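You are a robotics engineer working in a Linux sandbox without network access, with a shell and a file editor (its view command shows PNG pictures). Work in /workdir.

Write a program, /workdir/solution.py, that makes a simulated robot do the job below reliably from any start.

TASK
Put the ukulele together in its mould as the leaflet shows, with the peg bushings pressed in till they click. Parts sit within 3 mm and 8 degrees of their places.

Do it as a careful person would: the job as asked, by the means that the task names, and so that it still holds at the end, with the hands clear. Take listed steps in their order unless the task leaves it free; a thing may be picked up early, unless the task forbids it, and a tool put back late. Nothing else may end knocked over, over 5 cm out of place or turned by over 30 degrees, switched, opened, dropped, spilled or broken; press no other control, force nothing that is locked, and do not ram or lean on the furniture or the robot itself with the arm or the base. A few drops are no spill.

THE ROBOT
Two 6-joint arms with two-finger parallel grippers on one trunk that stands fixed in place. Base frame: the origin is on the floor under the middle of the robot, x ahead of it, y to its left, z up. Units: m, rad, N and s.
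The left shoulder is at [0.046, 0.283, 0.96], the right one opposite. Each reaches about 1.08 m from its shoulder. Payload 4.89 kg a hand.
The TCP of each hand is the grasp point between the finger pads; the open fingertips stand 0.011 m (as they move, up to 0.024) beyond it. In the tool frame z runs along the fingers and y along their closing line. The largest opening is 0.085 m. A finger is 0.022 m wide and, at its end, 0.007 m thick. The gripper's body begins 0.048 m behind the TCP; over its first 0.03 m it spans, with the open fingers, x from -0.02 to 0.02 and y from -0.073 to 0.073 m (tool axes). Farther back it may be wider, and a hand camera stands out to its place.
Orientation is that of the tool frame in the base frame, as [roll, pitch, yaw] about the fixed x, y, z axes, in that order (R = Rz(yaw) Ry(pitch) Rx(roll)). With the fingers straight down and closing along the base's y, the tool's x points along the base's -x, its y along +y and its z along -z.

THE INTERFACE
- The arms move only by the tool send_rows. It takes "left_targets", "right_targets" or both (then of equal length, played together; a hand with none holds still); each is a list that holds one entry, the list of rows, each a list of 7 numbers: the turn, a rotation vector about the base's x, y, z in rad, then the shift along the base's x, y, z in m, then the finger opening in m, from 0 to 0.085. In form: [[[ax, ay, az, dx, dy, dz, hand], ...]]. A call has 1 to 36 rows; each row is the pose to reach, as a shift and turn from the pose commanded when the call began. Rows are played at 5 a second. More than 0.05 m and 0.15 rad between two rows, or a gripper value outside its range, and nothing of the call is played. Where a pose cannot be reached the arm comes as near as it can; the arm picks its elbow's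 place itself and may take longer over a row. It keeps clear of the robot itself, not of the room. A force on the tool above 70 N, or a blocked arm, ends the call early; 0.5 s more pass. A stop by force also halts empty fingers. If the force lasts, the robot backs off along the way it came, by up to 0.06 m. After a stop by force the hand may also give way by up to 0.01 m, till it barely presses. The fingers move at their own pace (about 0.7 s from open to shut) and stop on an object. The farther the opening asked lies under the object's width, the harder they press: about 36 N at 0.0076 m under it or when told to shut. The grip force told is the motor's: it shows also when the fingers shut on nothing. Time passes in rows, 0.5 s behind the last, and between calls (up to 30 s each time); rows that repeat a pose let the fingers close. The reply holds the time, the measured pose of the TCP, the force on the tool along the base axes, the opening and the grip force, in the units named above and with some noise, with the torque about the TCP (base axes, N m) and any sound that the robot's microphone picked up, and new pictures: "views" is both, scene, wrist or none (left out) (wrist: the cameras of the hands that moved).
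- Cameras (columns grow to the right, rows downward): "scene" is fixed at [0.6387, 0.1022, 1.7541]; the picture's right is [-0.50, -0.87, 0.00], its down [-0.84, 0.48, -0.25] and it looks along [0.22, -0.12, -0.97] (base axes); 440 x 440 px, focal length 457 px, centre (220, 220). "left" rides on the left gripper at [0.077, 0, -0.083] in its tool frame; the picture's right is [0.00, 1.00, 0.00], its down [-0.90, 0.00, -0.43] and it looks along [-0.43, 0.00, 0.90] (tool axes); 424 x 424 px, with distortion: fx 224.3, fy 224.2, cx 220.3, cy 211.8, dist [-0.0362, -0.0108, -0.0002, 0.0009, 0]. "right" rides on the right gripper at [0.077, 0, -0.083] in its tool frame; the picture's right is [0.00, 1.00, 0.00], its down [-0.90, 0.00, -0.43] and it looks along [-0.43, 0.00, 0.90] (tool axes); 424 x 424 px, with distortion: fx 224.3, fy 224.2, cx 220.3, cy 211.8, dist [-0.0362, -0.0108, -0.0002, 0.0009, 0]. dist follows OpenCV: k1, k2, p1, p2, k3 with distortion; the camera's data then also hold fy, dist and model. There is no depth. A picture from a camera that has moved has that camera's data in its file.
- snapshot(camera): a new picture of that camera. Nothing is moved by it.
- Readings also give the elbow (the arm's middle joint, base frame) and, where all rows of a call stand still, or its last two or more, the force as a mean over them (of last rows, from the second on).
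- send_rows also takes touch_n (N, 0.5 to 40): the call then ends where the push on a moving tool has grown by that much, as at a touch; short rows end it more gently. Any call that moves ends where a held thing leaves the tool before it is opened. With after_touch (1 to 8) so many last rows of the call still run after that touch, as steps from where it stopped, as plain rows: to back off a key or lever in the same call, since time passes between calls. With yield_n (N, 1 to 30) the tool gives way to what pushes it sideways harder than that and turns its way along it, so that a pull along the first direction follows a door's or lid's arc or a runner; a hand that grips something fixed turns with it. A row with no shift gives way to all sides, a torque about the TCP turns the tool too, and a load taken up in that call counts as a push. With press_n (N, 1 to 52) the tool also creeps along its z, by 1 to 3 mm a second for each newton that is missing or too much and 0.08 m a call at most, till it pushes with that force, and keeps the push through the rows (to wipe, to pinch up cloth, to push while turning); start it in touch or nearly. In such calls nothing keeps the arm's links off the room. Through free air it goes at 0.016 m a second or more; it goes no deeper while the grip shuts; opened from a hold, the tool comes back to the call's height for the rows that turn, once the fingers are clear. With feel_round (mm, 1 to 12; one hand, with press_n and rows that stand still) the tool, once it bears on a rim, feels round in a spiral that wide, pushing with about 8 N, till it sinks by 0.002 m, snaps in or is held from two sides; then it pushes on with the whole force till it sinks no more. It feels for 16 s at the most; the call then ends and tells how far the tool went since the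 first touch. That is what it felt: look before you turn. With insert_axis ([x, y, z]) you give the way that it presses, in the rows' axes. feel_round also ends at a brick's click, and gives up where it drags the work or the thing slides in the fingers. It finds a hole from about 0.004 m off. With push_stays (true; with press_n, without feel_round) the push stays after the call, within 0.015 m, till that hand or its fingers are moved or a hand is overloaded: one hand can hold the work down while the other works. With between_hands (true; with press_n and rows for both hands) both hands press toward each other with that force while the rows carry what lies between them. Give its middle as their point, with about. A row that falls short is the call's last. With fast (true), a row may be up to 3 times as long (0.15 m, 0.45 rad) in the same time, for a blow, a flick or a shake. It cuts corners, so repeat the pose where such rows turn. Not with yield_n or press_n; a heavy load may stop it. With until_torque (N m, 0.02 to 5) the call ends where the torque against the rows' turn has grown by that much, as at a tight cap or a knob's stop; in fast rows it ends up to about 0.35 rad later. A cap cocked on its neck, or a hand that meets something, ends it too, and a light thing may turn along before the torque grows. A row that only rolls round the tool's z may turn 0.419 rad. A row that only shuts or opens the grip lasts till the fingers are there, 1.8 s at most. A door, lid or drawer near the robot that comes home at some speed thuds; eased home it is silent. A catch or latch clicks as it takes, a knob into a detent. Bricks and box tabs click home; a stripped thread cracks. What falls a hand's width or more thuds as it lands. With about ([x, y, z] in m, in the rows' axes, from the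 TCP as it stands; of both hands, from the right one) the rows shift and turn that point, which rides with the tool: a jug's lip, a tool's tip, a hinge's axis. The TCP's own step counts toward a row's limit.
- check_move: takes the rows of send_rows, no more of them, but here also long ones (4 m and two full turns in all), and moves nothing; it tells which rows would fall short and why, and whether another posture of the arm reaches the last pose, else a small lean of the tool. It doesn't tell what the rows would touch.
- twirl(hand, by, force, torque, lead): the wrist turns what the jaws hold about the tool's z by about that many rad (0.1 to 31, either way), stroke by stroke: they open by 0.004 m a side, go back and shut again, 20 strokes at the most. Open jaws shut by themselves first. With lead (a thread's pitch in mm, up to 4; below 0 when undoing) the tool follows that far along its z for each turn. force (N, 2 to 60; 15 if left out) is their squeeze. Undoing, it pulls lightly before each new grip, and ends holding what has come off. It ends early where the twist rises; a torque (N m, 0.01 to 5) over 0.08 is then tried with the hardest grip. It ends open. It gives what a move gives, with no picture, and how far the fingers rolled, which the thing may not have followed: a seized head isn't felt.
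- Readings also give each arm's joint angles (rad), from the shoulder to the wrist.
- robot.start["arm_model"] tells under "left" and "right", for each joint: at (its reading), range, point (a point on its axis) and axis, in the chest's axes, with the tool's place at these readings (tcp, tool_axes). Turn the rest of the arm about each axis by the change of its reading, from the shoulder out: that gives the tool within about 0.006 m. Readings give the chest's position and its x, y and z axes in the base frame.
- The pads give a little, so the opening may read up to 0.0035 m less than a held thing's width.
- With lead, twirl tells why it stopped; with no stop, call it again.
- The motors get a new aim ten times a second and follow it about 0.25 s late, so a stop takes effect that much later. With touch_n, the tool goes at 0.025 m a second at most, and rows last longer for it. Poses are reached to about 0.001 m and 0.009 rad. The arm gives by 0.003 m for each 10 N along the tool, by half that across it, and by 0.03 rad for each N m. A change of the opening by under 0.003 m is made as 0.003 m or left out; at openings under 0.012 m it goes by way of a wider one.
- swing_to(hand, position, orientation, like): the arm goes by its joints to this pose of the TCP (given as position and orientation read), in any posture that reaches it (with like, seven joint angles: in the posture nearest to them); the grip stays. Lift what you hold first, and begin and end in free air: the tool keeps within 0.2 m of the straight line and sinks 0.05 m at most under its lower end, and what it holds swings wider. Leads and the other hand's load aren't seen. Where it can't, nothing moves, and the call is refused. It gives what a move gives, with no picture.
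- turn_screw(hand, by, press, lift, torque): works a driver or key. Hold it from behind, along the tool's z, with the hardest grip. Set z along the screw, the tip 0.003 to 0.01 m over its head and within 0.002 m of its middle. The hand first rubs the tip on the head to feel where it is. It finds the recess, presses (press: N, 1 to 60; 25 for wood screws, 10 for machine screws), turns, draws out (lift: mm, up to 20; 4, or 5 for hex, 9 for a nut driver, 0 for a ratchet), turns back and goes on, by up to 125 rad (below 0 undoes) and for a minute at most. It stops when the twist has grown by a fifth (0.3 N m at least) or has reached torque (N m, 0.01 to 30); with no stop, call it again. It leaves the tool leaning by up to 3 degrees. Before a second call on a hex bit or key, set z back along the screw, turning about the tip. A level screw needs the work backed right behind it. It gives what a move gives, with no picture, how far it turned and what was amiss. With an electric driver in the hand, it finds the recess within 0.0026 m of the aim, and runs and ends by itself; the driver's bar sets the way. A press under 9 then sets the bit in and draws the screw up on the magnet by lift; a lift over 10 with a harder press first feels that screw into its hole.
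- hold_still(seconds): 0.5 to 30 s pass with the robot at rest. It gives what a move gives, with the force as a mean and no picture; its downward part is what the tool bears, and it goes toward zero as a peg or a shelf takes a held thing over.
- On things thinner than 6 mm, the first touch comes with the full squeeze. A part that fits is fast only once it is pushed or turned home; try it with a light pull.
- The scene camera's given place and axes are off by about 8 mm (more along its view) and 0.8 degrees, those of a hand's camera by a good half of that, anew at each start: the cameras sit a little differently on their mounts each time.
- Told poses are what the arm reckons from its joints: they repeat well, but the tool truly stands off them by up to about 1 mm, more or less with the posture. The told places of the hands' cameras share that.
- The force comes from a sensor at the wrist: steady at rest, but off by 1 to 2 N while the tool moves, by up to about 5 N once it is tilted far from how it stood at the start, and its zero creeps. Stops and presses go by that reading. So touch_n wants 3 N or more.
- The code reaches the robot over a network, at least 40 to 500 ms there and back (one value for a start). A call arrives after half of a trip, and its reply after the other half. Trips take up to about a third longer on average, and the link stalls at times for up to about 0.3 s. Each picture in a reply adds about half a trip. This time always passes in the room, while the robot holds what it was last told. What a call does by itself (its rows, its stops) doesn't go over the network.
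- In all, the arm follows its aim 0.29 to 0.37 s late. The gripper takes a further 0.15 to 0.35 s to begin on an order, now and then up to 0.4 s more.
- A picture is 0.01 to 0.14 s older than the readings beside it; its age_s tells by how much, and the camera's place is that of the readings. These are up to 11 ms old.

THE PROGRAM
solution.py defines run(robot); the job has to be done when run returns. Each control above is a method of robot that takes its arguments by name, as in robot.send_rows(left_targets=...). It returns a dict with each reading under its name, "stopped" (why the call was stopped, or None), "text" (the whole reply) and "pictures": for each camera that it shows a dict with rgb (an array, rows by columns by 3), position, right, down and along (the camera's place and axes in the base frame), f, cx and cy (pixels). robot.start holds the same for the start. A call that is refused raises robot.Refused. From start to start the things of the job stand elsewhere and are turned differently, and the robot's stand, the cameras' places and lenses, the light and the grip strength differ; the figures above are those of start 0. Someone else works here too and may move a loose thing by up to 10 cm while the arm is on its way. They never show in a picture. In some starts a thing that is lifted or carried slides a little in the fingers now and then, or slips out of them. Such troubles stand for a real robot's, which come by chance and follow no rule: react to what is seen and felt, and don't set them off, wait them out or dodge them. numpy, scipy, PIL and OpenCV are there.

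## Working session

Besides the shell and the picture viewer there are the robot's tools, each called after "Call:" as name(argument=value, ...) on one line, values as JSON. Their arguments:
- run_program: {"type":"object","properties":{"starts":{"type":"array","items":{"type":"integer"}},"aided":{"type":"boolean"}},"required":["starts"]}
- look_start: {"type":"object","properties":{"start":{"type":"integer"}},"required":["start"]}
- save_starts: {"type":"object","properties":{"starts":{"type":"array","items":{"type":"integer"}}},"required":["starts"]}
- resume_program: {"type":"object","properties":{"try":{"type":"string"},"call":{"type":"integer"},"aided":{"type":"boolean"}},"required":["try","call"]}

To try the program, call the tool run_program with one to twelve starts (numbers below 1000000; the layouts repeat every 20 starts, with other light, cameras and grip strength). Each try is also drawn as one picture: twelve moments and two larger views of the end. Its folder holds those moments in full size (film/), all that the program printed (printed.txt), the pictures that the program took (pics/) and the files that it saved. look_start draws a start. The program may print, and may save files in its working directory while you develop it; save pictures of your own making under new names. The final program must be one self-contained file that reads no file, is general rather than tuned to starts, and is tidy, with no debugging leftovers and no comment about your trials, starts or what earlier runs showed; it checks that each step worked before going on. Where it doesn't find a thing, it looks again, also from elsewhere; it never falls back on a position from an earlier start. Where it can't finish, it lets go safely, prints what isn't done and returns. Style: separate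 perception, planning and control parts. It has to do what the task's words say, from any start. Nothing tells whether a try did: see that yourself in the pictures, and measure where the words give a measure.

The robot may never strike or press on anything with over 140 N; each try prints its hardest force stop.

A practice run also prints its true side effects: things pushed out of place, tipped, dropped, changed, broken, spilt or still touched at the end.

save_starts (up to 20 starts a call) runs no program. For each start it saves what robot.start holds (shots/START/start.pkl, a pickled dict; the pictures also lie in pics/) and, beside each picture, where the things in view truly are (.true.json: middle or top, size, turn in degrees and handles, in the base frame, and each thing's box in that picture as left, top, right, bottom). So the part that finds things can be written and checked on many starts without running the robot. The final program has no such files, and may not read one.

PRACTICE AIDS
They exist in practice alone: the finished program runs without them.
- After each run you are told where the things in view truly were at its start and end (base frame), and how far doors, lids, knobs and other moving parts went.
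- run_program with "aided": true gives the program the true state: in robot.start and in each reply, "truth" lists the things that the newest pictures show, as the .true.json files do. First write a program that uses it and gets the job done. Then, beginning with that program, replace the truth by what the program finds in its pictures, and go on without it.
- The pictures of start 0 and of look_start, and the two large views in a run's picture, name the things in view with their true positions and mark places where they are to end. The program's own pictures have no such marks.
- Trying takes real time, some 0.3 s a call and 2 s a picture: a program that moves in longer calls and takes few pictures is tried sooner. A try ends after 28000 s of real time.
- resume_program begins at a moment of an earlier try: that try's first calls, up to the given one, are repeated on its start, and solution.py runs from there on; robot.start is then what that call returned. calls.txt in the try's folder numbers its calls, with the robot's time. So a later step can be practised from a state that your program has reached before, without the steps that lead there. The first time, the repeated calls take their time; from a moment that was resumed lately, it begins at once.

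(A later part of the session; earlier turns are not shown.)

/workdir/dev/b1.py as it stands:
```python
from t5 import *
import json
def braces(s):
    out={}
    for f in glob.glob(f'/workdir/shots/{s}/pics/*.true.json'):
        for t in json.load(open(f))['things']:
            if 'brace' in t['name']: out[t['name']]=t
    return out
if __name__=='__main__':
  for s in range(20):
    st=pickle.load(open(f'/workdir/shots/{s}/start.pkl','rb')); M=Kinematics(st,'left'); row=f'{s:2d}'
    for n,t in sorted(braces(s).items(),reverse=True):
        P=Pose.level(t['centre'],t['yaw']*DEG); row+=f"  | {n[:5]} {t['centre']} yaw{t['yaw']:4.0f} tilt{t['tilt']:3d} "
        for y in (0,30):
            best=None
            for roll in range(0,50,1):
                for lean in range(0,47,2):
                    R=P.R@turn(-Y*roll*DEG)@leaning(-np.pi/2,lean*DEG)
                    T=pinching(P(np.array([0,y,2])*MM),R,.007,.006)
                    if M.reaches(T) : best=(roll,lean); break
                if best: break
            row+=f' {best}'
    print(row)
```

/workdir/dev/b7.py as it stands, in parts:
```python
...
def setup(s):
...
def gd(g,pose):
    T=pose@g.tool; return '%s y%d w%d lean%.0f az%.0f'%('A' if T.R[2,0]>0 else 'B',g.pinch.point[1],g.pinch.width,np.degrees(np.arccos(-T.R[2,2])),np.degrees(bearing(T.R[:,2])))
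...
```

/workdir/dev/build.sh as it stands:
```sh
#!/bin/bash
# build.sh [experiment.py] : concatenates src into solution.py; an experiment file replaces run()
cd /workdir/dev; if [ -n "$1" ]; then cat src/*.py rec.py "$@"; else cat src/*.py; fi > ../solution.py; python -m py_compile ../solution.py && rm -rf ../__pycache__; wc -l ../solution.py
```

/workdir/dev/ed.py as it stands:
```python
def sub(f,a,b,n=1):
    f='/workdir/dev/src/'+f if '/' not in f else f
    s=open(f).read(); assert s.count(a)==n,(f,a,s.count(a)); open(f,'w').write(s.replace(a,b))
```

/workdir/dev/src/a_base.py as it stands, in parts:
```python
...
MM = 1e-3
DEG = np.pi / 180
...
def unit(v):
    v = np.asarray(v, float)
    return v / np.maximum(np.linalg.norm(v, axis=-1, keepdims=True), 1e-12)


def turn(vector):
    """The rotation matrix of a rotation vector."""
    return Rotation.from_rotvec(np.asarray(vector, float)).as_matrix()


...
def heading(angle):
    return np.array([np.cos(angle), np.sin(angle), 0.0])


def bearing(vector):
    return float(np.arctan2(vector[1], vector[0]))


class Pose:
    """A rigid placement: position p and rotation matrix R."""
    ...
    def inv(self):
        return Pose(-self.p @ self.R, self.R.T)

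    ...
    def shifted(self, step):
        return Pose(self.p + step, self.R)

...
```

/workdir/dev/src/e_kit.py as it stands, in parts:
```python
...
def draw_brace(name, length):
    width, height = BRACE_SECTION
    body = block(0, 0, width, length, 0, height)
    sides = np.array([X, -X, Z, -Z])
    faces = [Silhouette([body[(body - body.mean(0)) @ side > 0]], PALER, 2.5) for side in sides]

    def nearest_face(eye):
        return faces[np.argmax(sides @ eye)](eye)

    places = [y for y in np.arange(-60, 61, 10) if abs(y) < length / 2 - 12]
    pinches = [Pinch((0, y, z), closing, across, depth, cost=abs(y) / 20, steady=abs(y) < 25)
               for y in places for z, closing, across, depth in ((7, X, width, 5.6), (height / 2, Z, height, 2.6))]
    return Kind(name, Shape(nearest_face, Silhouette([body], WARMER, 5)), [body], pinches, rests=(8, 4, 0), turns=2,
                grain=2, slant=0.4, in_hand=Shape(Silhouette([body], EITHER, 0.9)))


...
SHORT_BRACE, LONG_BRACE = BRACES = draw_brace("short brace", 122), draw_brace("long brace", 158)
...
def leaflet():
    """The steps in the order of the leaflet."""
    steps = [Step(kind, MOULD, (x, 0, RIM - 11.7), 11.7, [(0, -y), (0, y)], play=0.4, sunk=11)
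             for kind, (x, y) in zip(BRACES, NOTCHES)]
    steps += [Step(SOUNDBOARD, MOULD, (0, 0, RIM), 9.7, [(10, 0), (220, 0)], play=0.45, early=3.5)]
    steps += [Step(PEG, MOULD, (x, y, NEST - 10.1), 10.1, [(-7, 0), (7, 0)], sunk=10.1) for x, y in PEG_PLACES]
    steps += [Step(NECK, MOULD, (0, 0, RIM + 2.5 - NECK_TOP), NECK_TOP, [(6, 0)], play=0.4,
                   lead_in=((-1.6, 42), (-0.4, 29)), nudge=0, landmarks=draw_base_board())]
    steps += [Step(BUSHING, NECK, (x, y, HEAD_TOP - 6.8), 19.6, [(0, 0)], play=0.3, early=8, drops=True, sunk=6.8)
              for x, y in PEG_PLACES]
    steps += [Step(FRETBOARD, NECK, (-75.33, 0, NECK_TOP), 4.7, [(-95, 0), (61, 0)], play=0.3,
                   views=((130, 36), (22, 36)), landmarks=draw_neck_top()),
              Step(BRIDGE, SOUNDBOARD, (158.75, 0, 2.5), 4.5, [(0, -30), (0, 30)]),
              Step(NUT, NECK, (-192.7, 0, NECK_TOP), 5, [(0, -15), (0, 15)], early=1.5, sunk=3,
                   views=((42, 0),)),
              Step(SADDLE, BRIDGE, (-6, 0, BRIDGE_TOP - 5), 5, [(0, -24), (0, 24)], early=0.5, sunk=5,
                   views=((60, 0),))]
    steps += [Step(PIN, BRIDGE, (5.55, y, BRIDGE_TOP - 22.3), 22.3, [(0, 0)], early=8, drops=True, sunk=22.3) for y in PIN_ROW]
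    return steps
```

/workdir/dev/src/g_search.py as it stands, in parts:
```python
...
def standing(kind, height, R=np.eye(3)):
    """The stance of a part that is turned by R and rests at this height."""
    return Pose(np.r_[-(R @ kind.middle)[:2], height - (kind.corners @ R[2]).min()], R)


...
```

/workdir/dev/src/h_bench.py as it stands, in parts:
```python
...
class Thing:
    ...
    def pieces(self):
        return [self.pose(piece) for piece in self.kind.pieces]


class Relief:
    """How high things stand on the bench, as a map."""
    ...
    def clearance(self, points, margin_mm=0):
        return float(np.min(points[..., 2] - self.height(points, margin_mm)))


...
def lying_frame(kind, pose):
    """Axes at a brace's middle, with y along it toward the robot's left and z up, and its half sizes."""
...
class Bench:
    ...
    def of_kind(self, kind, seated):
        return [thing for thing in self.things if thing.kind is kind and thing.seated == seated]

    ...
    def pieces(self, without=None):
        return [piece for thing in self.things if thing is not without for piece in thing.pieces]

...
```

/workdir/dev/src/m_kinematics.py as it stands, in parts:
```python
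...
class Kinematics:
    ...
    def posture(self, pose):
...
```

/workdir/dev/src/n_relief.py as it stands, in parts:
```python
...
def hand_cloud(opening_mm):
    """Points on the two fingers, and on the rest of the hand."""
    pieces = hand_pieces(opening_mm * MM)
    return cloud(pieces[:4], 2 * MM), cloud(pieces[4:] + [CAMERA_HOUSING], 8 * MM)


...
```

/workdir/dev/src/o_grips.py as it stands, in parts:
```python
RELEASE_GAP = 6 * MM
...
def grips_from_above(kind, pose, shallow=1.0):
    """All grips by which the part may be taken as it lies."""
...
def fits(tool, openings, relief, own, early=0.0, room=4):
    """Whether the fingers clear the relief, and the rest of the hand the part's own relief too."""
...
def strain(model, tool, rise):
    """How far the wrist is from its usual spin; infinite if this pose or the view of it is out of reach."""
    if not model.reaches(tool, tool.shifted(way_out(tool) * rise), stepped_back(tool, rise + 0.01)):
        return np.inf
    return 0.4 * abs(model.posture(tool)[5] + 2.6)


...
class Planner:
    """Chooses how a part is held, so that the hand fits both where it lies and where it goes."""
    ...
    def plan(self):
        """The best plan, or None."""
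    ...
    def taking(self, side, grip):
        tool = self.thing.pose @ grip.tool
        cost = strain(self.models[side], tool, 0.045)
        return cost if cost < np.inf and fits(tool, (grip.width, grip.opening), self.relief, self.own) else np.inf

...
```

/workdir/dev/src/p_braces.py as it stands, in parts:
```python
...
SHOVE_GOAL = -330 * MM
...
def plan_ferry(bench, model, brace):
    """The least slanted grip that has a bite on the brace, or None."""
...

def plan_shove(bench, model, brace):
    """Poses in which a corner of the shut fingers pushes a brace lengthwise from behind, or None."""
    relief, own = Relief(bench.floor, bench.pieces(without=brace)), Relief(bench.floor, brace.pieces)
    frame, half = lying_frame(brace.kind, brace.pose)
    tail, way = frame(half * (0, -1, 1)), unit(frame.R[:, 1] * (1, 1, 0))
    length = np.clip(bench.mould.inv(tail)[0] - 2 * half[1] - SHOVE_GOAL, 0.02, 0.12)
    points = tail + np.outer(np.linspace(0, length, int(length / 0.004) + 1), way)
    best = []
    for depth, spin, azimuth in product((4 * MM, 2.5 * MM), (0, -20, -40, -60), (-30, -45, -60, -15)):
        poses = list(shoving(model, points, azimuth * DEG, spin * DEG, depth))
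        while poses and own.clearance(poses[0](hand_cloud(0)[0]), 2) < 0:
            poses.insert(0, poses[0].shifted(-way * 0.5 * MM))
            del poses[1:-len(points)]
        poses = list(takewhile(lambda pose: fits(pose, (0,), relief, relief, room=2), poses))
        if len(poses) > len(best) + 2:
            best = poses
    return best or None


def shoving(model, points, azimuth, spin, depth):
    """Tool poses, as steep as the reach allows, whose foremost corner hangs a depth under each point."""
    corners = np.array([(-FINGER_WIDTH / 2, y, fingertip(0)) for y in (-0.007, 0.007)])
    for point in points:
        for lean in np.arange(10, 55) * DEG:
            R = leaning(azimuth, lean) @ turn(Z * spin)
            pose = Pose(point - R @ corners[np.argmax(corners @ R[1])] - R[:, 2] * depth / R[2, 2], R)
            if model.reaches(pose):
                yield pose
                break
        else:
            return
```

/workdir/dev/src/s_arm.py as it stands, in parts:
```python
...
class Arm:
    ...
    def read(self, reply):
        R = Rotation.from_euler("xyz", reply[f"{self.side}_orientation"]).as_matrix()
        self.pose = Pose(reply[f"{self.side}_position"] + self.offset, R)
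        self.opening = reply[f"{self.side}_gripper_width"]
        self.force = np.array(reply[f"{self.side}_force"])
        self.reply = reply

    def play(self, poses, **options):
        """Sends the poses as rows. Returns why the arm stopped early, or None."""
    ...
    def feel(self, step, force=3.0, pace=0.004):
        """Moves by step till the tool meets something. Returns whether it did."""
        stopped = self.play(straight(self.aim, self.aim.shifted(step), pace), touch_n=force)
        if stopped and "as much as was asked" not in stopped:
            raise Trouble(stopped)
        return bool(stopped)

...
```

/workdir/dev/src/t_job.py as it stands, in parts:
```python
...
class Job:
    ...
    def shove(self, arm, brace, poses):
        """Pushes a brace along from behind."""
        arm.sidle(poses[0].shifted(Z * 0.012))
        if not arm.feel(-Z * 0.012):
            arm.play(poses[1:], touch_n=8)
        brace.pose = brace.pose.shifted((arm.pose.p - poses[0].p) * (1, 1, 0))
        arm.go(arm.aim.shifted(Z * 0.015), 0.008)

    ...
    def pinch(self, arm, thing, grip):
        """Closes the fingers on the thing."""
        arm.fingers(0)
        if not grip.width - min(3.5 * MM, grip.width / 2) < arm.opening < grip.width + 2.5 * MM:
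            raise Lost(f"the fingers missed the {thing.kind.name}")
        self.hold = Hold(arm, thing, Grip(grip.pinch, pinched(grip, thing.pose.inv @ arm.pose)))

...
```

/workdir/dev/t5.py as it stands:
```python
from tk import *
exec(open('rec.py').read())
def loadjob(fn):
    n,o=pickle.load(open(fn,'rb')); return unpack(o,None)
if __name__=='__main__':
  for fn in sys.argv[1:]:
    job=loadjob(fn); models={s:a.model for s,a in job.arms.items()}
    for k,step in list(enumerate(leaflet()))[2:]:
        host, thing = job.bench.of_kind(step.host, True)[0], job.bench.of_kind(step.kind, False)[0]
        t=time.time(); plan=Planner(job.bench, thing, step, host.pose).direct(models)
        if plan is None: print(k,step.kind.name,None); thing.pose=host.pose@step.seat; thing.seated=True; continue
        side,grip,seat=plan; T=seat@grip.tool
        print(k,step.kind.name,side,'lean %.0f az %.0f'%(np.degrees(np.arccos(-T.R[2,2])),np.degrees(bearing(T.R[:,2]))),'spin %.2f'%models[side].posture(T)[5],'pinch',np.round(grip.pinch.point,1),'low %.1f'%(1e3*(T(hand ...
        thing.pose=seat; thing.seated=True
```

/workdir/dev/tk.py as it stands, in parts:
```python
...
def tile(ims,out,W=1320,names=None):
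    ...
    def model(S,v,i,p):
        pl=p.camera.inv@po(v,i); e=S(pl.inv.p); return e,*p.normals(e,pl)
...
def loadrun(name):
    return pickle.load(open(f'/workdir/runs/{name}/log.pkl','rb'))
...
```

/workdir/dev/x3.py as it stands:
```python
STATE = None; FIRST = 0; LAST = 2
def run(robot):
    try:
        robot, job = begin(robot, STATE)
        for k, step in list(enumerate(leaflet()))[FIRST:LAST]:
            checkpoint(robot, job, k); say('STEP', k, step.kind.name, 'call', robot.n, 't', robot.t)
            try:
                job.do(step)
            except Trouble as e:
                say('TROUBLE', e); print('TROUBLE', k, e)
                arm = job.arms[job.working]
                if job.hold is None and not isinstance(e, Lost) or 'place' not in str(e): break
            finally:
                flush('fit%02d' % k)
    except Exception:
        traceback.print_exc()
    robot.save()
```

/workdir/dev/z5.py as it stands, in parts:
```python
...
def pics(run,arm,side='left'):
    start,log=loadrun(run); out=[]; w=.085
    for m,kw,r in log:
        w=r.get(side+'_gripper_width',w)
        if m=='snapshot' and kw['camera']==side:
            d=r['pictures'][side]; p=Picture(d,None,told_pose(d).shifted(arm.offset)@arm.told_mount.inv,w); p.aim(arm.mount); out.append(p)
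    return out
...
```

```bash
cd /workdir/dev; python - <<'E'
from ed import sub
s=open('src/p_braces.py').read()
a=s.index('def plan_shove('); b=s.index('def shoving(')
s=s[:a]+'''def plan_shove(bench, model, brace):
    """Poses in which a corner of the shut fingers moves a brace lengthwise, or None.

    The corner pushes from behind. Where there is no room for that, it drags on the brace's top.
    """
    relief, own = Relief(bench.floor, bench.pieces(without=brace)), Relief(bench.floor, brace.pieces)
    frame, half = lying_frame(brace.kind, brace.pose)
    tail, way = frame(half * (0, -1, 1)), unit(frame.R[:, 1] * (1, 1, 0))
    length = np.clip(bench.mould.inv(tail)[0] - 2 * half[1] - SHOVE_GOAL, 0.03, 0.12)
    for starts, depths in (((0,), (4 * MM, 2.5 * MM)), (np.arange(0.008, 2 * half[1], 0.012), (1.5 * MM,))):
        best = []
        for start, depth, spin, azimuth in product(starts, depths, (0, -20, -40, -60), (-30, -45, -60, -15)):
            points = tail + np.outer(start + np.arange(0, length, 0.004), way)
            while not start and (first := next(shoving(model, points, azimuth * DEG, spin * DEG, depth), None)):
                if own.clearance(first(hand_cloud(0)[0]), 2) > 0:
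                    break
                points[0] -= way * 0.5 * MM
            poses = list(takewhile(lambda pose: fits(pose, (0,), relief, relief, room=2),
                                   shoving(model, points, azimuth * DEG, spin * DEG, depth)))
            if len(poses) > len(best) + 2:
                best = poses
        if len(best) > 5:
            return best
    return None


'''+s[b:]
open('src/p_braces.py','w').write(s)
sub('src/e_kit.py','[(0, -y), (0, y)], play=0.4, sunk=11)','[(0, -y), (0, y)], play=0.4, early=11, drops=True, sunk=11)')
sub('src/e_kit.py','((7, X, width, 5.6), (height / 2, Z, height, 2.6))','((8, X, width, 5), (height / 2, Z, height, 2.6))')
E
cat > b10.py <<'E'
from b7 import *
def td(T): return 'lean%.0f az%.0f'%(np.degrees(np.arccos(-T.R[2,2])),np.degrees(bearing(T.R[:,2])))
b,models=setup(14); m=models['left']; th=b.of_kind(SHORT_BRACE,False)[0]
for flat,x,y,yaw in [(0,1.0005,.0848,0),(0,.9995,.082,0),(0,1.0,.1,0),(1,1.005,.194,2.9),(1,1.004,.212,2.8),(1,1.003,.225,2),(1,1.003,.24,2),(1,1.003,.255,2),(1,1.002,.27,1),(0,.999,.22,0),(0,.999,.24,0),(0,.999,.255,0)]:
    th.pose=standing(th.kind,b.floor,turn(Z*yaw*DEG)@turn(Y*np.pi/2*flat)).shifted(np.array([x,y,0])); t=time.time()
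    F=plan_ferry(b,m,th); S=None if F else plan_shove(b,m,th)
    print(flat,x,y,F and 'F '+td(F.tool),S and ('S',td(S[0]),((S[0].p-th.middle)*1e3).round(),len(S)*4),'%.1fs'%(time.time()-t))
for step in leaflet()[:2]:
    th=b.of_kind(step.kind,False)[0]
    for flat in (0,1):
      for yaw in (20,24,28):
        R=turn(Z*yaw*DEG)@turn(Y*np.pi/2*flat); th.pose=standing(th.kind,b.floor,R).shifted(np.array([.965,.383,0])-R[:,1]*th.kind.radius)
        t0=time.time(); p=Planner(b,models,th,step,b.mould).plan()
        print(th.kind.name,flat,yaw,p and (p.side,gd(p.fetch or p.grip,th.pose),gd(p.grip,p.seat)),'%.1fs'%(time.time()-t0))
    th.pose=b.mould@step.seat; th.seated=True
E
python b10.py
```

```text
0 1.0005 0.0848 None ('S', 'lean27 az-30', array([  2., -52.,  32.]), 120) 4.6s
0 0.9995 0.082 None ('S', 'lean35 az-60', array([  4., -47.,  31.]), 120) 3.4s
0 1.0 0.1 None ('S', 'lean27 az-15', array([  2., -67.,  29.]), 120) 1.8s
1 1.005 0.194 None ('S', 'lean27 az-60', array([  6., -64.,  28.]), 48) 0.9s
1 1.004 0.212 None ('S', 'lean25 az-60', array([  6., -65.,  28.]), 32) 0.7s
1 1.003 0.225 None ('S', 'lean14 az-15', array([  4., -37.,  28.]), 40) 1.4s
1 1.003 0.24 None ('S', 'lean15 az-15', array([  5., -72.,  27.]), 24) 0.8s
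1 1.003 0.255 F lean40 az-82 None 0.1s
1 1.002 0.27 F lean9 az-57 None 0.1s
0 0.999 0.22 None ('S', 'lean16 az-15', array([  6., -68.,  29.]), 48) 0.7s
0 0.999 0.24 None ('S', 'lean15 az-15', array([  6., -69.,  29.]), 32) 0.8s
0 0.999 0.255 F lean24 az-79 None 0.1s
short brace 0 20 ('left', 'A y0 w7 lean30 az-70', 'A y0 w7 lean30 az-0') 0.3s
short brace 0 24 ('left', 'A y0 w7 lean30 az-66', 'A y0 w7 lean30 az-0') 0.3s
short brace 0 28 ('left', 'A y0 w7 lean30 az-62', 'A y0 w7 lean30 az-0') 0.3s
short brace 1 20 ('right', 'B y40 w11 lean2 az110', 'A y0 w7 lean26 az-0') 1.4s
short brace 1 24 ('right', 'B y40 w11 lean2 az114', 'A y0 w7 lean26 az-0') 1.2s
short brace 1 28 ('right', 'A y40 w11 lean34 az-62', 'A y-10 w7 lean26 az-0') 1.5s
long brace 0 20 ('right', 'A y60 w7 lean46 az-70', 'A y0 w7 lean38 az-0') 2.3s
long brace 0 24 ('right', 'A y60 w7 lean46 az-66', 'A y0 w7 lean38 az-0') 2.2s
long brace 0 28 ('right', 'A y60 w7 lean46 az-62', 'A y0 w7 lean38 az-0') 2.0s
long brace 1 20 ('right', 'B y60 w11 lean2 az110', 'A y0 w7 lean26 az-0') 1.5s
long brace 1 24 ('right', 'B y60 w11 lean2 az114', 'A y0 w7 lean26 az-0') 1.5s
long brace 1 28 ('right', 'B y60 w11 lean2 az118', 'A y0 w7 lean26 az-0') 1.7s
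```

```bash
cd /workdir/dev; cat > b11.py <<'E'
from b7 import *
job=loadjob('/workdir/runs/034_start20/state00.pkl'); b=job.bench; th=b.of_kind(SHORT_BRACE,False)[0]; step=leaflet()[0]
for z in (.7459,.7463):
    R=turn(Z*24*DEG); th.pose=Pose(np.array([.9912,.3273,z])-R@th.kind.middle,R)
    P=Planner(b,job.models,th,step,b.mould); print(b.floor,P.plan() is not None)
    for g in grips_from_above(th.kind,th.pose):
        if g.pinch.steady and g.pinch.point[1]==0 and P.taking('left',g)<9:
            print(gd(g,th.pose),[('%.1f'%strain(job.models['left'],s@g.tool,.03),fits(s@g.tool,(g.width,g.width+RELEASE_GAP),P.relief,P.own_seated,0), round(job.models['left'].posture(s@g.tool)[5],2)) for s in P.seats])
    break
E
python b11.py
```

```text
0.7407149426613154 True
B y0 w7 lean42 az-66 [('inf', False, np.float64(2.92)), ('0.9', False, np.float64(-0.32))]
B y0 w7 lean38 az-66 [('inf', False, np.float64(2.9)), ('0.9', False, np.float64(-0.33))]
B y0 w7 lean34 az-66 [('inf', False, np.float64(2.89)), ('inf', False, np.float64(-0.34))]
B y0 w7 lean30 az-66 [('inf', False, np.float64(2.87)), ('inf', False, np.float64(-0.35))]
B y0 w7 lean26 az-66 [('inf', False, np.float64(2.86)), ('inf', False, np.float64(-0.35))]
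B y0 w7 lean22 az-66 [('inf', False, np.float64(2.85)), ('inf', False, np.float64(-0.35))]
B y0 w7 lean18 az-66 [('inf', False, np.float64(2.83)), ('inf', False, np.float64(-0.36))]
A y0 w7 lean10 az-66 [('inf', False, np.float64(-0.33)), ('inf', False, np.float64(2.79))]
A y0 w7 lean14 az-66 [('inf', False, np.float64(-0.32)), ('inf', False, np.float64(2.79))]
A y0 w7 lean18 az-66 [('inf', False, np.float64(-0.31)), ('inf', False, np.float64(2.79))]
A y0 w7 lean22 az-66 [('inf', False, np.float64(-0.3)), ('inf', False, np.float64(2.79))]
A y0 w7 lean26 az-66 [('inf', False, np.float64(-0.28)), ('inf', False, np.float64(2.79))]
A y0 w7 lean30 az-66 [('inf', False, np.float64(-0.27)), ('2.2', False, np.float64(2.8))]
A y0 w7 lean34 az-66 [('inf', False, np.float64(-0.25)), ('2.2', False, np.float64(2.8))]
A y0 w7 lean38 az-66 [('inf', False, np.float64(-0.24)), ('2.2', False, np.float64(2.81))]
A y0 w7 lean42 az-66 [('inf', False, np.float64(-0.22)), ('2.2', False, np.float64(2.83))]
A y0 w7 lean46 az-66 [('inf', False, np.float64(-0.21)), ('2.2', False, np.float64(2.84))]
```

```bash
cd /workdir/dev; python - <<'E'
from ed import sub
sub('src/t_job.py','''        if not arm.feel(-Z * 0.012):
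            arm.play(poses[1:], touch_n=8)
''','''        arm.feel(-Z * 0.012)
        arm.play(poses[1:], touch_n=12)
''')
E
cat > tr.sh <<'E'
#!/bin/bash
# tr.sh pattern [run]: greps the traces of the newest run
cd /workdir/runs; n=${2:-$(ls -d 0*/ | tail -1 | cut -c1-3)}; for d in ${n}_*; do echo "== $d"; grep -E "$1" $d/trace.txt | sed -E 's/ +/ /g; s/up\[[^]]*\]//; s/sd \[[^]]*\]//' | cut -c1-${W:-130}; done
E
chmod +x tr.sh; ./build.sh x3.py
```

```text
2145 ../solution.py
```

Call:
run_program(starts=[20,34,37])

```text
start 20: the program ran to its end; ended at 251 s after 98 calls; force stops 0; side effects: none; picture: runs/035_start20/film.png
truly, at the start (base frame, m): short brace middle [1.025, 0.117, 0.754], turned 1.0 degrees; long brace middle [1.074, 0.113, 0.754], turned 5.0 degrees; soundboard middle [0.757, 0.241, 0.756], turned -90.0 degrees; ukulele neck middle [0.885, 0.194, 0.768], turned -90.0 degrees; fretboard middle [0.701, -0.131, 0.754], turned -90.0 degrees; bridge middle [0.699, 0.05, 0.744], turned 20.0 degrees; tuning peg middle [0.813, 0.055, 0.769], turned -90.0 degrees; bridge pin middle [0.777, 0.06, 0.759], turned -90.0 degrees; tuning peg middle [0.813, 0.013, 0.769], turned -90.0 degrees; bridge pin middle [0.777, 0.026, 0.759], turned -90.0 degrees; tuning peg middle [0.813, -0.029, 0.769], turned -90.0 degrees; bridge pin middle [0.777, -0.008, 0.759], turned -90.0 degrees; tuning peg middle [0.813, -0.071, 0.769], turned -90.0 degrees; bridge pin middle [0.777, -0.042, 0.759], turned -90.0 degrees; string nut middle [0.777, -0.115, 0.756], turned 0.0 degrees; saddle middle [0.777, -0.2, 0.756], turned 0.0 degrees
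truly, at the end (base frame, m): short brace middle [0.96, -0.048, 0.798], turned 90.0 degrees; long brace middle [0.96, -0.185, 0.806], turned -90.0 degrees; soundboard middle [0.757, 0.241, 0.756], turned -90.0 degrees; ukulele neck middle [0.885, 0.194, 0.768], turned -90.0 degrees; fretboard middle [0.701, -0.131, 0.754], turned -90.0 degrees; bridge middle [0.699, 0.05, 0.744], turned 20.0 degrees; tuning peg middle [0.813, 0.055, 0.769], turned -90.0 degrees; bridge pin middle [0.777, 0.06, 0.759], turned -90.0 degrees; tuning peg middle [0.813, 0.013, 0.769], turned -90.0 degrees; bridge pin middle [0.777, 0.026, 0.759], turned -90.0 degrees; tuning peg middle [0.813, -0.029, 0.769], turned -90.0 degrees; bridge pin middle [0.777, -0.008, 0.759], turned -90.0 degrees; tuning peg middle [0.813, -0.071, 0.769], turned -90.0 degrees; bridge pin middle [0.777, -0.042, 0.759], turned -90.0 degrees; string nut middle [0.777, -0.115, 0.756], turned 0.0 degrees; saddle middle [0.777, -0.2, 0.756], turned 0.0 degrees

start 34: the program ran to its end; ended at 487 s after 164 calls; force stops 0; side effects: none; picture: runs/035_start34/film.png
truly, at the start (base frame, m): short brace middle [1.009, 0.115, 0.743], turned 2.0 degrees; long brace middle [1.072, 0.14, 0.754], turned -4.0 degrees; soundboard middle [0.757, 0.241, 0.756], turned -90.0 degrees; ukulele neck middle [0.885, 0.194, 0.768], turned -90.0 degrees; fretboard middle [0.701, -0.131, 0.754], turned -90.0 degrees; bridge middle [0.683, 0.065, 0.744], turned 27.0 degrees; tuning peg middle [0.813, 0.055, 0.769], turned -90.0 degrees; tuning peg middle [0.813, 0.013, 0.769], turned -90.0 degrees; tuning peg middle [0.813, -0.029, 0.769], turned -90.0 degrees; tuning peg middle [0.813, -0.071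, 0.769], turned -90.0 degrees; string nut middle [0.777, -0.115, 0.756], turned 0.0 degrees; saddle middle [0.777, -0.2, 0.756], turned 0.0 degrees; peg bushing middle [0.808, -0.118, 0.759], turned -101.0 degrees; peg bushing middle [0.821, -0.157, 0.759], turned -81.0 degrees; peg bushing middle [0.813, -0.195, 0.759], turned -90.0 degrees; peg bushing middle [0.813, -0.231, 0.759], turned -90.0 degrees
truly, at the end (base frame, m): short brace middle [0.96, -0.047, 0.798], turned 90.0 degrees; long brace middle [1.071, 0.244, 0.743], turned -173.0 degrees; soundboard middle [0.757, 0.241, 0.756], turned -90.0 degrees; ukulele neck middle [0.882, 0.193, 0.768], turned -97.0 degrees; fretboard middle [0.701, -0.131, 0.754], turned -90.0 degrees; bridge middle [0.683, 0.065, 0.744], turned 27.0 degrees; tuning peg middle [0.813, -0.029, 0.769], turned -90.0 degrees; tuning peg middle [0.813, -0.071, 0.769], turned -90.0 degrees; string nut middle [0.777, -0.115, 0.756], turned 0.0 degrees; saddle middle [0.777, -0.2, 0.756], turned 0.0 degrees; peg bushing middle [0.808, -0.118, 0.759], turned -101.0 degrees; peg bushing middle [0.821, -0.157, 0.759], turned -81.0 degrees; peg bushing middle [0.813, -0.195, 0.759], turned -90.0 degrees; peg bushing middle [0.813, -0.231, 0.759], turned -90.0 degrees; leaflet middle [1.22, -0.012, 0.873], turned -83.0 degrees; orange plug middle [0.715, -0.398, 0.746], turned 90.0 degrees
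the fingers missed the long brace
Traceback (most recent call last):
  File "solution.py", line 2136, in run
    job.do(step)
    ~~~~~~^^^^^^
  File "solution.py", line 1996, in do
    self.bring_near(thing)
    ~~~~~~~~~~~~~~~^^^^^^^
  File "solution.py", line 1801, in bring_near
    self.shove(arm, brace, shove)
    ~~~~~~~~~~^^^^^^^^^^^^^^^^^^^
  File "solution.py", line 2127, in shove
    say('  shove', pd(brace), td(poses[0]), (poses[-1].p - poses[0].p) * 1e3, 'call', self.robot.n); _shove(self, arm, brace, poses)
                                                                                                     ~~~~~~^^^^^^^^^^^^^^^^^^^^^^^^^
  File "solution.py", line 1783, in shove
    arm.play(poses[1:], touch_n=12)
    ~~~~~~~~^^^^^^^^^^^^^^^^^^^^^^^
  File "solution.py", line 1563, in play
    self.read(self.robot.send_rows(**{f"{self.side}_targets": [rows]}, **options))
              ~~~~~~~~~~~~~~~~~~~~^^^^^^^^^^^^^^^^^^^^^^^^^^^^^^^^^^^^^^^^^^^^^^^
  File "solution.py", line 2016, in call
    reply = getattr(self.robot, name)(**kw)
Refused: row 1 steps farther than a row can; nothing moved

start 37: the program ran to its end; ended at 129 s after 42 calls; force stops 0; side effects: none; picture: runs/035_start37/film.png
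truly, at the start (base frame, m): short brace middle [1.001, 0.086, 0.746], turned 0.0 degrees; long brace middle [1.061, 0.094, 0.754], turned -5.0 degrees; soundboard middle [0.757, 0.241, 0.756], turned -90.0 degrees; ukulele neck middle [0.885, 0.194, 0.768], turned -90.0 degrees; fretboard middle [0.701, -0.131, 0.754], turned -90.0 degrees; bridge middle [0.692, 0.047, 0.744], turned -16.0 degrees; tuning peg middle [0.813, 0.055, 0.769], turned -90.0 degrees; bridge pin middle [0.777, 0.06, 0.759], turned -90.0 degrees; tuning peg middle [0.813, 0.013, 0.769], turned -90.0 degrees; bridge pin middle [0.777, 0.026, 0.759], turned -90.0 degrees; tuning peg middle [0.813, -0.029, 0.769], turned -90.0 degrees; bridge pin middle [0.777, -0.008, 0.759], turned -90.0 degrees; tuning peg middle [0.813, -0.071, 0.769], turned -90.0 degrees; bridge pin middle [0.777, -0.042, 0.759], turned -90.0 degrees; string nut middle [0.777, -0.115, 0.756], turned 0.0 degrees; saddle middle [0.777, -0.2, 0.756], turned 0.0 degrees
truly, at the end (base frame, m): short brace middle [1.006, 0.169, 0.746], turned -1.0 degrees; long brace middle [1.061, 0.094, 0.754], turned -5.0 degrees; soundboard middle [0.757, 0.241, 0.756], turned -90.0 degrees; ukulele neck middle [0.885, 0.194, 0.768], turned -90.0 degrees; fretboard middle [0.701, -0.131, 0.754], turned -90.0 degrees; bridge middle [0.692, 0.047, 0.744], turned -16.0 degrees; tuning peg middle [0.813, 0.055, 0.769], turned -90.0 degrees; tuning peg middle [0.813, 0.013, 0.769], turned -90.0 degrees; tuning peg middle [0.813, -0.029, 0.769], turned -90.0 degrees; tuning peg middle [0.813, -0.071, 0.769], turned -90.0 degrees; string nut middle [0.777, -0.115, 0.756], turned 0.0 degrees; saddle middle [0.777, -0.2, 0.756], turned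 0.0 degrees; peg bushing middle [0.813, -0.104, 0.759], turned -119.0 degrees; peg bushing middle [0.822, -0.158, 0.759], turned -87.0 degrees; peg bushing middle [0.809, -0.201, 0.759], turned -99.0 degrees; peg bushing middle [0.813, -0.231, 0.759], turned -90.0 degrees
Traceback (most recent call last):
  File "solution.py", line 2136, in run
    job.do(step)
    ~~~~~~^^^^^^
  File "solution.py", line 1996, in do
    self.bring_near(thing)
    ~~~~~~~~~~~~~~~^^^^^^^
  File "solution.py", line 1801, in bring_near
    self.shove(arm, brace, shove)
    ~~~~~~~~~~^^^^^^^^^^^^^^^^^^^
  File "solution.py", line 2127, in shove
    say('  shove', pd(brace), td(poses[0]), (poses[-1].p - poses[0].p) * 1e3, 'call', self.robot.n); _shove(self, arm, brace, poses)
                                                                                                     ~~~~~~^^^^^^^^^^^^^^^^^^^^^^^^^
  File "solution.py", line 1783, in shove
    arm.play(poses[1:], touch_n=12)
    ~~~~~~~~^^^^^^^^^^^^^^^^^^^^^^^
  File "solution.py", line 1563, in play
    self.read(self.robot.send_rows(**{f"{self.side}_targets": [rows]}, **options))
              ~~~~~~~~~~~~~~~~~~~~^^^^^^^^^^^^^^^^^^^^^^^^^^^^^^^^^^^^^^^^^^^^^^^
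  File "solution.py", line 2016, in call
    reply = getattr(self.robot, name)(**kw)
Refused: row 1 steps farther than a row can; nothing moved
```

```bash
cd /workdir/dev; ./tr.sh 'STEP|ferry|shove|plan|fingers 0|held|seated|TROUBLE|!|feel 3.0 asked (-2|0|-0)'
```

```text
== 035_start20
STEP 0 short brace call 19 t 36.9
 ferry short brace [1024.9 116.3 754.1] yaw1.0  lean23 az-20 roll21 call 24
 fingers 0.0 6.7 F [-0.3 0. 0.8]
 plan left short brace [991.5 326.7 746. ] yaw23.6  | A [0 0] w7 lean30 az-66 | A [0 0] w7 lean30 az-0 call 35
 fingers 0.0 6.7 F [-1.2 -0.5 -0.3]
 measure_held [ -0.25 0.07 0.03 -15.57 -12.31 0.03]  m0.99 n140
 feel 3.0 asked -2.8 went [ 0.2 -0.3 -2.6] False F [-0.3 -0.7 0.8] w 0.0067
 fingers 0.0 0.0 F [-0.5 -0.4 0.5]
 measure_seated [-0.19 -0.08 -0.72 1.99 0.07 -5.9 ]  m0.98 n147
STEP 1 long brace call 54 t 140.0
 ferry long brace [1074.7 112.3 752.1] yaw5.3  lean33 az-39 roll25 call 59
 fingers 0.0 7.2 F [-0.6 -0.5 0.2]
 plan right long brace [998.3 309.3 746.1] yaw22.9  | A [ 0 60] w7 lean46 az-67 | A [0 0] w7 lean38 az-0 call 70
 fingers 0.0 6.7 F [-1.4 -0.5 -0.6]
 measure_held [ 0.55 0.05 -0.02 -16.05 3.07 2.06]  m1.00 n248
 fingers 0.0 7.2 F [ 2.5 -0.4 -1.6]
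 measure_held [ 0.91 0.06 -0.1 -0.03 -3.45 1.68]  m0.99 n160
 feel 3.0 asked -2.8 went [-0.1 0.1 -3.1] False F [ 2.1 -0.6 1.4] w 0.0067
 fingers 0.0 0.0 F [ 1.9 -0.1 5.5]
 measure_seated [-1.43 -0.99 0.02 0.01 -0.1 1.03]  m0.49 n180
== 035_start34
STEP 0 short brace call 19 t 40.3
 shove short brace [1008.2 115. 743.3] yaw-178.4  lean36 az-60 [-0.53 97.97 0.22] call 24
 shove short brace [1006.4 191.7 742.7] yaw-178.8  lean18 az-30 [ 0.04 71.1 -0.4 ] call 37
 shove short brace [1006.5 244.9 743.1] yaw-179.0  lean23 az-60 [-0.14 29.81 -0.1 ] call 50
 ferry short brace [1006.6 272.5 743.1] yaw-179.3  lean17 az-70 roll6 call 62
 fingers 0.0 11.5 F [ 0.1 -0.7 0.8]
 plan right short brace [989.3 327.8 743. ] yaw23.7  | B [ 0 40] w11 lean2 az115 | A [0 0] w7 lean26 az-0 call 73
 fingers 0.0 11.5 F [ 0.1 -0.3 0.5]
 measure_held [ -1.84 -0.37 -0.68 1.36 -27.29 -2.09]  m0.93 n226
 fingers 0.0 6.7 F [-1.5 -0.2 -0.9]
 measure_held [-0.11 0.05 -0.58 0.36 -4.16 3.01]  m0.94 n144
 feel 3.0 asked -2.8 went [ 0. 0.2 -2.7] False F [0.1 0.4 0.9] w 0.0067
 fingers 0.0 0.0 F [0.5 0.7 1.2]
 measure_seated [-0.05 0.23 -0.61 -2.27 -0.02 5.68]  m0.98 n142
STEP 1 long brace call 104 t 290.2
 ferry long brace [1071.3 139.4 752.8] yaw-184.2  lean30 az-21 roll29 call 109
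 fingers 0.0 0.0 F [-0.2 -0.5 -0.6]
 shove long brace [1083.3 137.9 743.4] yaw7.4  lean53 az-15 [ -5.56 101.02 2.51] call 121
 ! the left forearm leant on something, up to 5 N
 ! the left forearm leant on something, up to 5 N
 shove long brace [1077.1 186.5 743.4] yaw7.1  lean53 az-30 [-2.44 47.93 2.27] call 134
 shove long brace [1073.8 217.3 743.2] yaw-173.4  lean44 az-15 [-1.85 29.86 0.57] call 147
 shove long brace [1070.6 243.9 743.1] yaw-173.3  lean39 az-15 [-2.19 29.44 0.4 ] call 161
== 035_start37
STEP 0 short brace call 19 t 33.3
 shove short brace [1000.7 84.4 745.8] yaw-180.1  lean27 az-15 [ 4.53 114.85 -0.47] call 25
 shove short brace [1005.8 167.6 745.6] yaw-180.6  lean23 az-45 [ 2.98 96.04 -0.48] call 39
```

```bash
cd /workdir/dev; sed -n '/STEP 1/,/shove/p' ../runs/035_start34/trace.txt | cut -c1-150; cat > n3.py <<'E'
from t5 import *
from z5 import pics
job=loadjob('/workdir/runs/035_start34/state01.pkl'); arm=job.arms['left']; st,log=loadrun('035_start34')
print('hand',arm.model.hand,arm.model.link,arm.model.base)
for k,(m,kw,r) in enumerate(log):
    if m=='send_rows' and 'left_targets' in kw and k>105:
        arm.read(r); po=arm.model.posture(arm.pose)
        if po[2]+.96-.74<.13: print(k,'wrist h %.0f'%((po[2]+.96-.74)*1e3),(arm.model.base+heading(po[0])*po[1])[:2]*1e3,'leant' in r['text'])
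ims=[]
P=pics('035_start34',arm); 
for p in P[-12:-8]+P[-16:-12]: ims.append(Image.fromarray(p.rgb.astype(np.uint8)))
job=loadjob('/workdir/runs/035_start20/state01.pkl'); P=pics('035_start20',job.arms['right'],'right')
ims=ims[4:]+[Image.fromarray(P[-1].rgb.astype(np.uint8)).resize((848,848),Image.BICUBIC)]
tile(ims,'a',1700)
E
python n3.py
```

```text
STEP 1 long brace call 104 t 290.2
   relocate [-0.21  0.12 -0.31  2.69 -7.03 -1.16] sd [0.19 0.25 0.31 6.28 6.09 3.77] m0.92 n363
  ferry long brace [1071.3  139.4  752.8] yaw-184.2 up[0. 0. 1.] lean30 az-21 roll29 call 109
   feel 3.0 asked -14.0 went [  7.6  -0.8 -13.2] False F [-0.4 -0.3 -0.3] w 0.0144
   fingers 0.0 0.0 F [-0.2 -0.5 -0.6]
   look_for [1071.14  139.5   753.08] ['long brace [1083.5  138.1  742.8] yaw7.4 up[-1. -0. -0.]']
   relocate [-0.21 -0.15  0.66  1.96  5.66 -0.37] sd [0.08 0.15 0.16 3.19 6.05 1.6 ] m0.88 n364
  shove long brace [1083.3  137.9  743.4] yaw7.4 up[-1.   -0.   -0.01] lean53 az-15 [ -5.56 101.02   2.51] call 121
hand 0.2420048600007776 0.10000892264011943 [0.06 0.42 0.96]
119 wrist h 111 [830.23 300.03] False
121 wrist h 109 [852.7  294.98] False
122 wrist h 97 [852.46 295.29] True
132 wrist h 113 [837.21 351.45] False
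134 wrist h 108 [858.26 341.01] False
135 wrist h 107 [858.53 341.2 ] False
```

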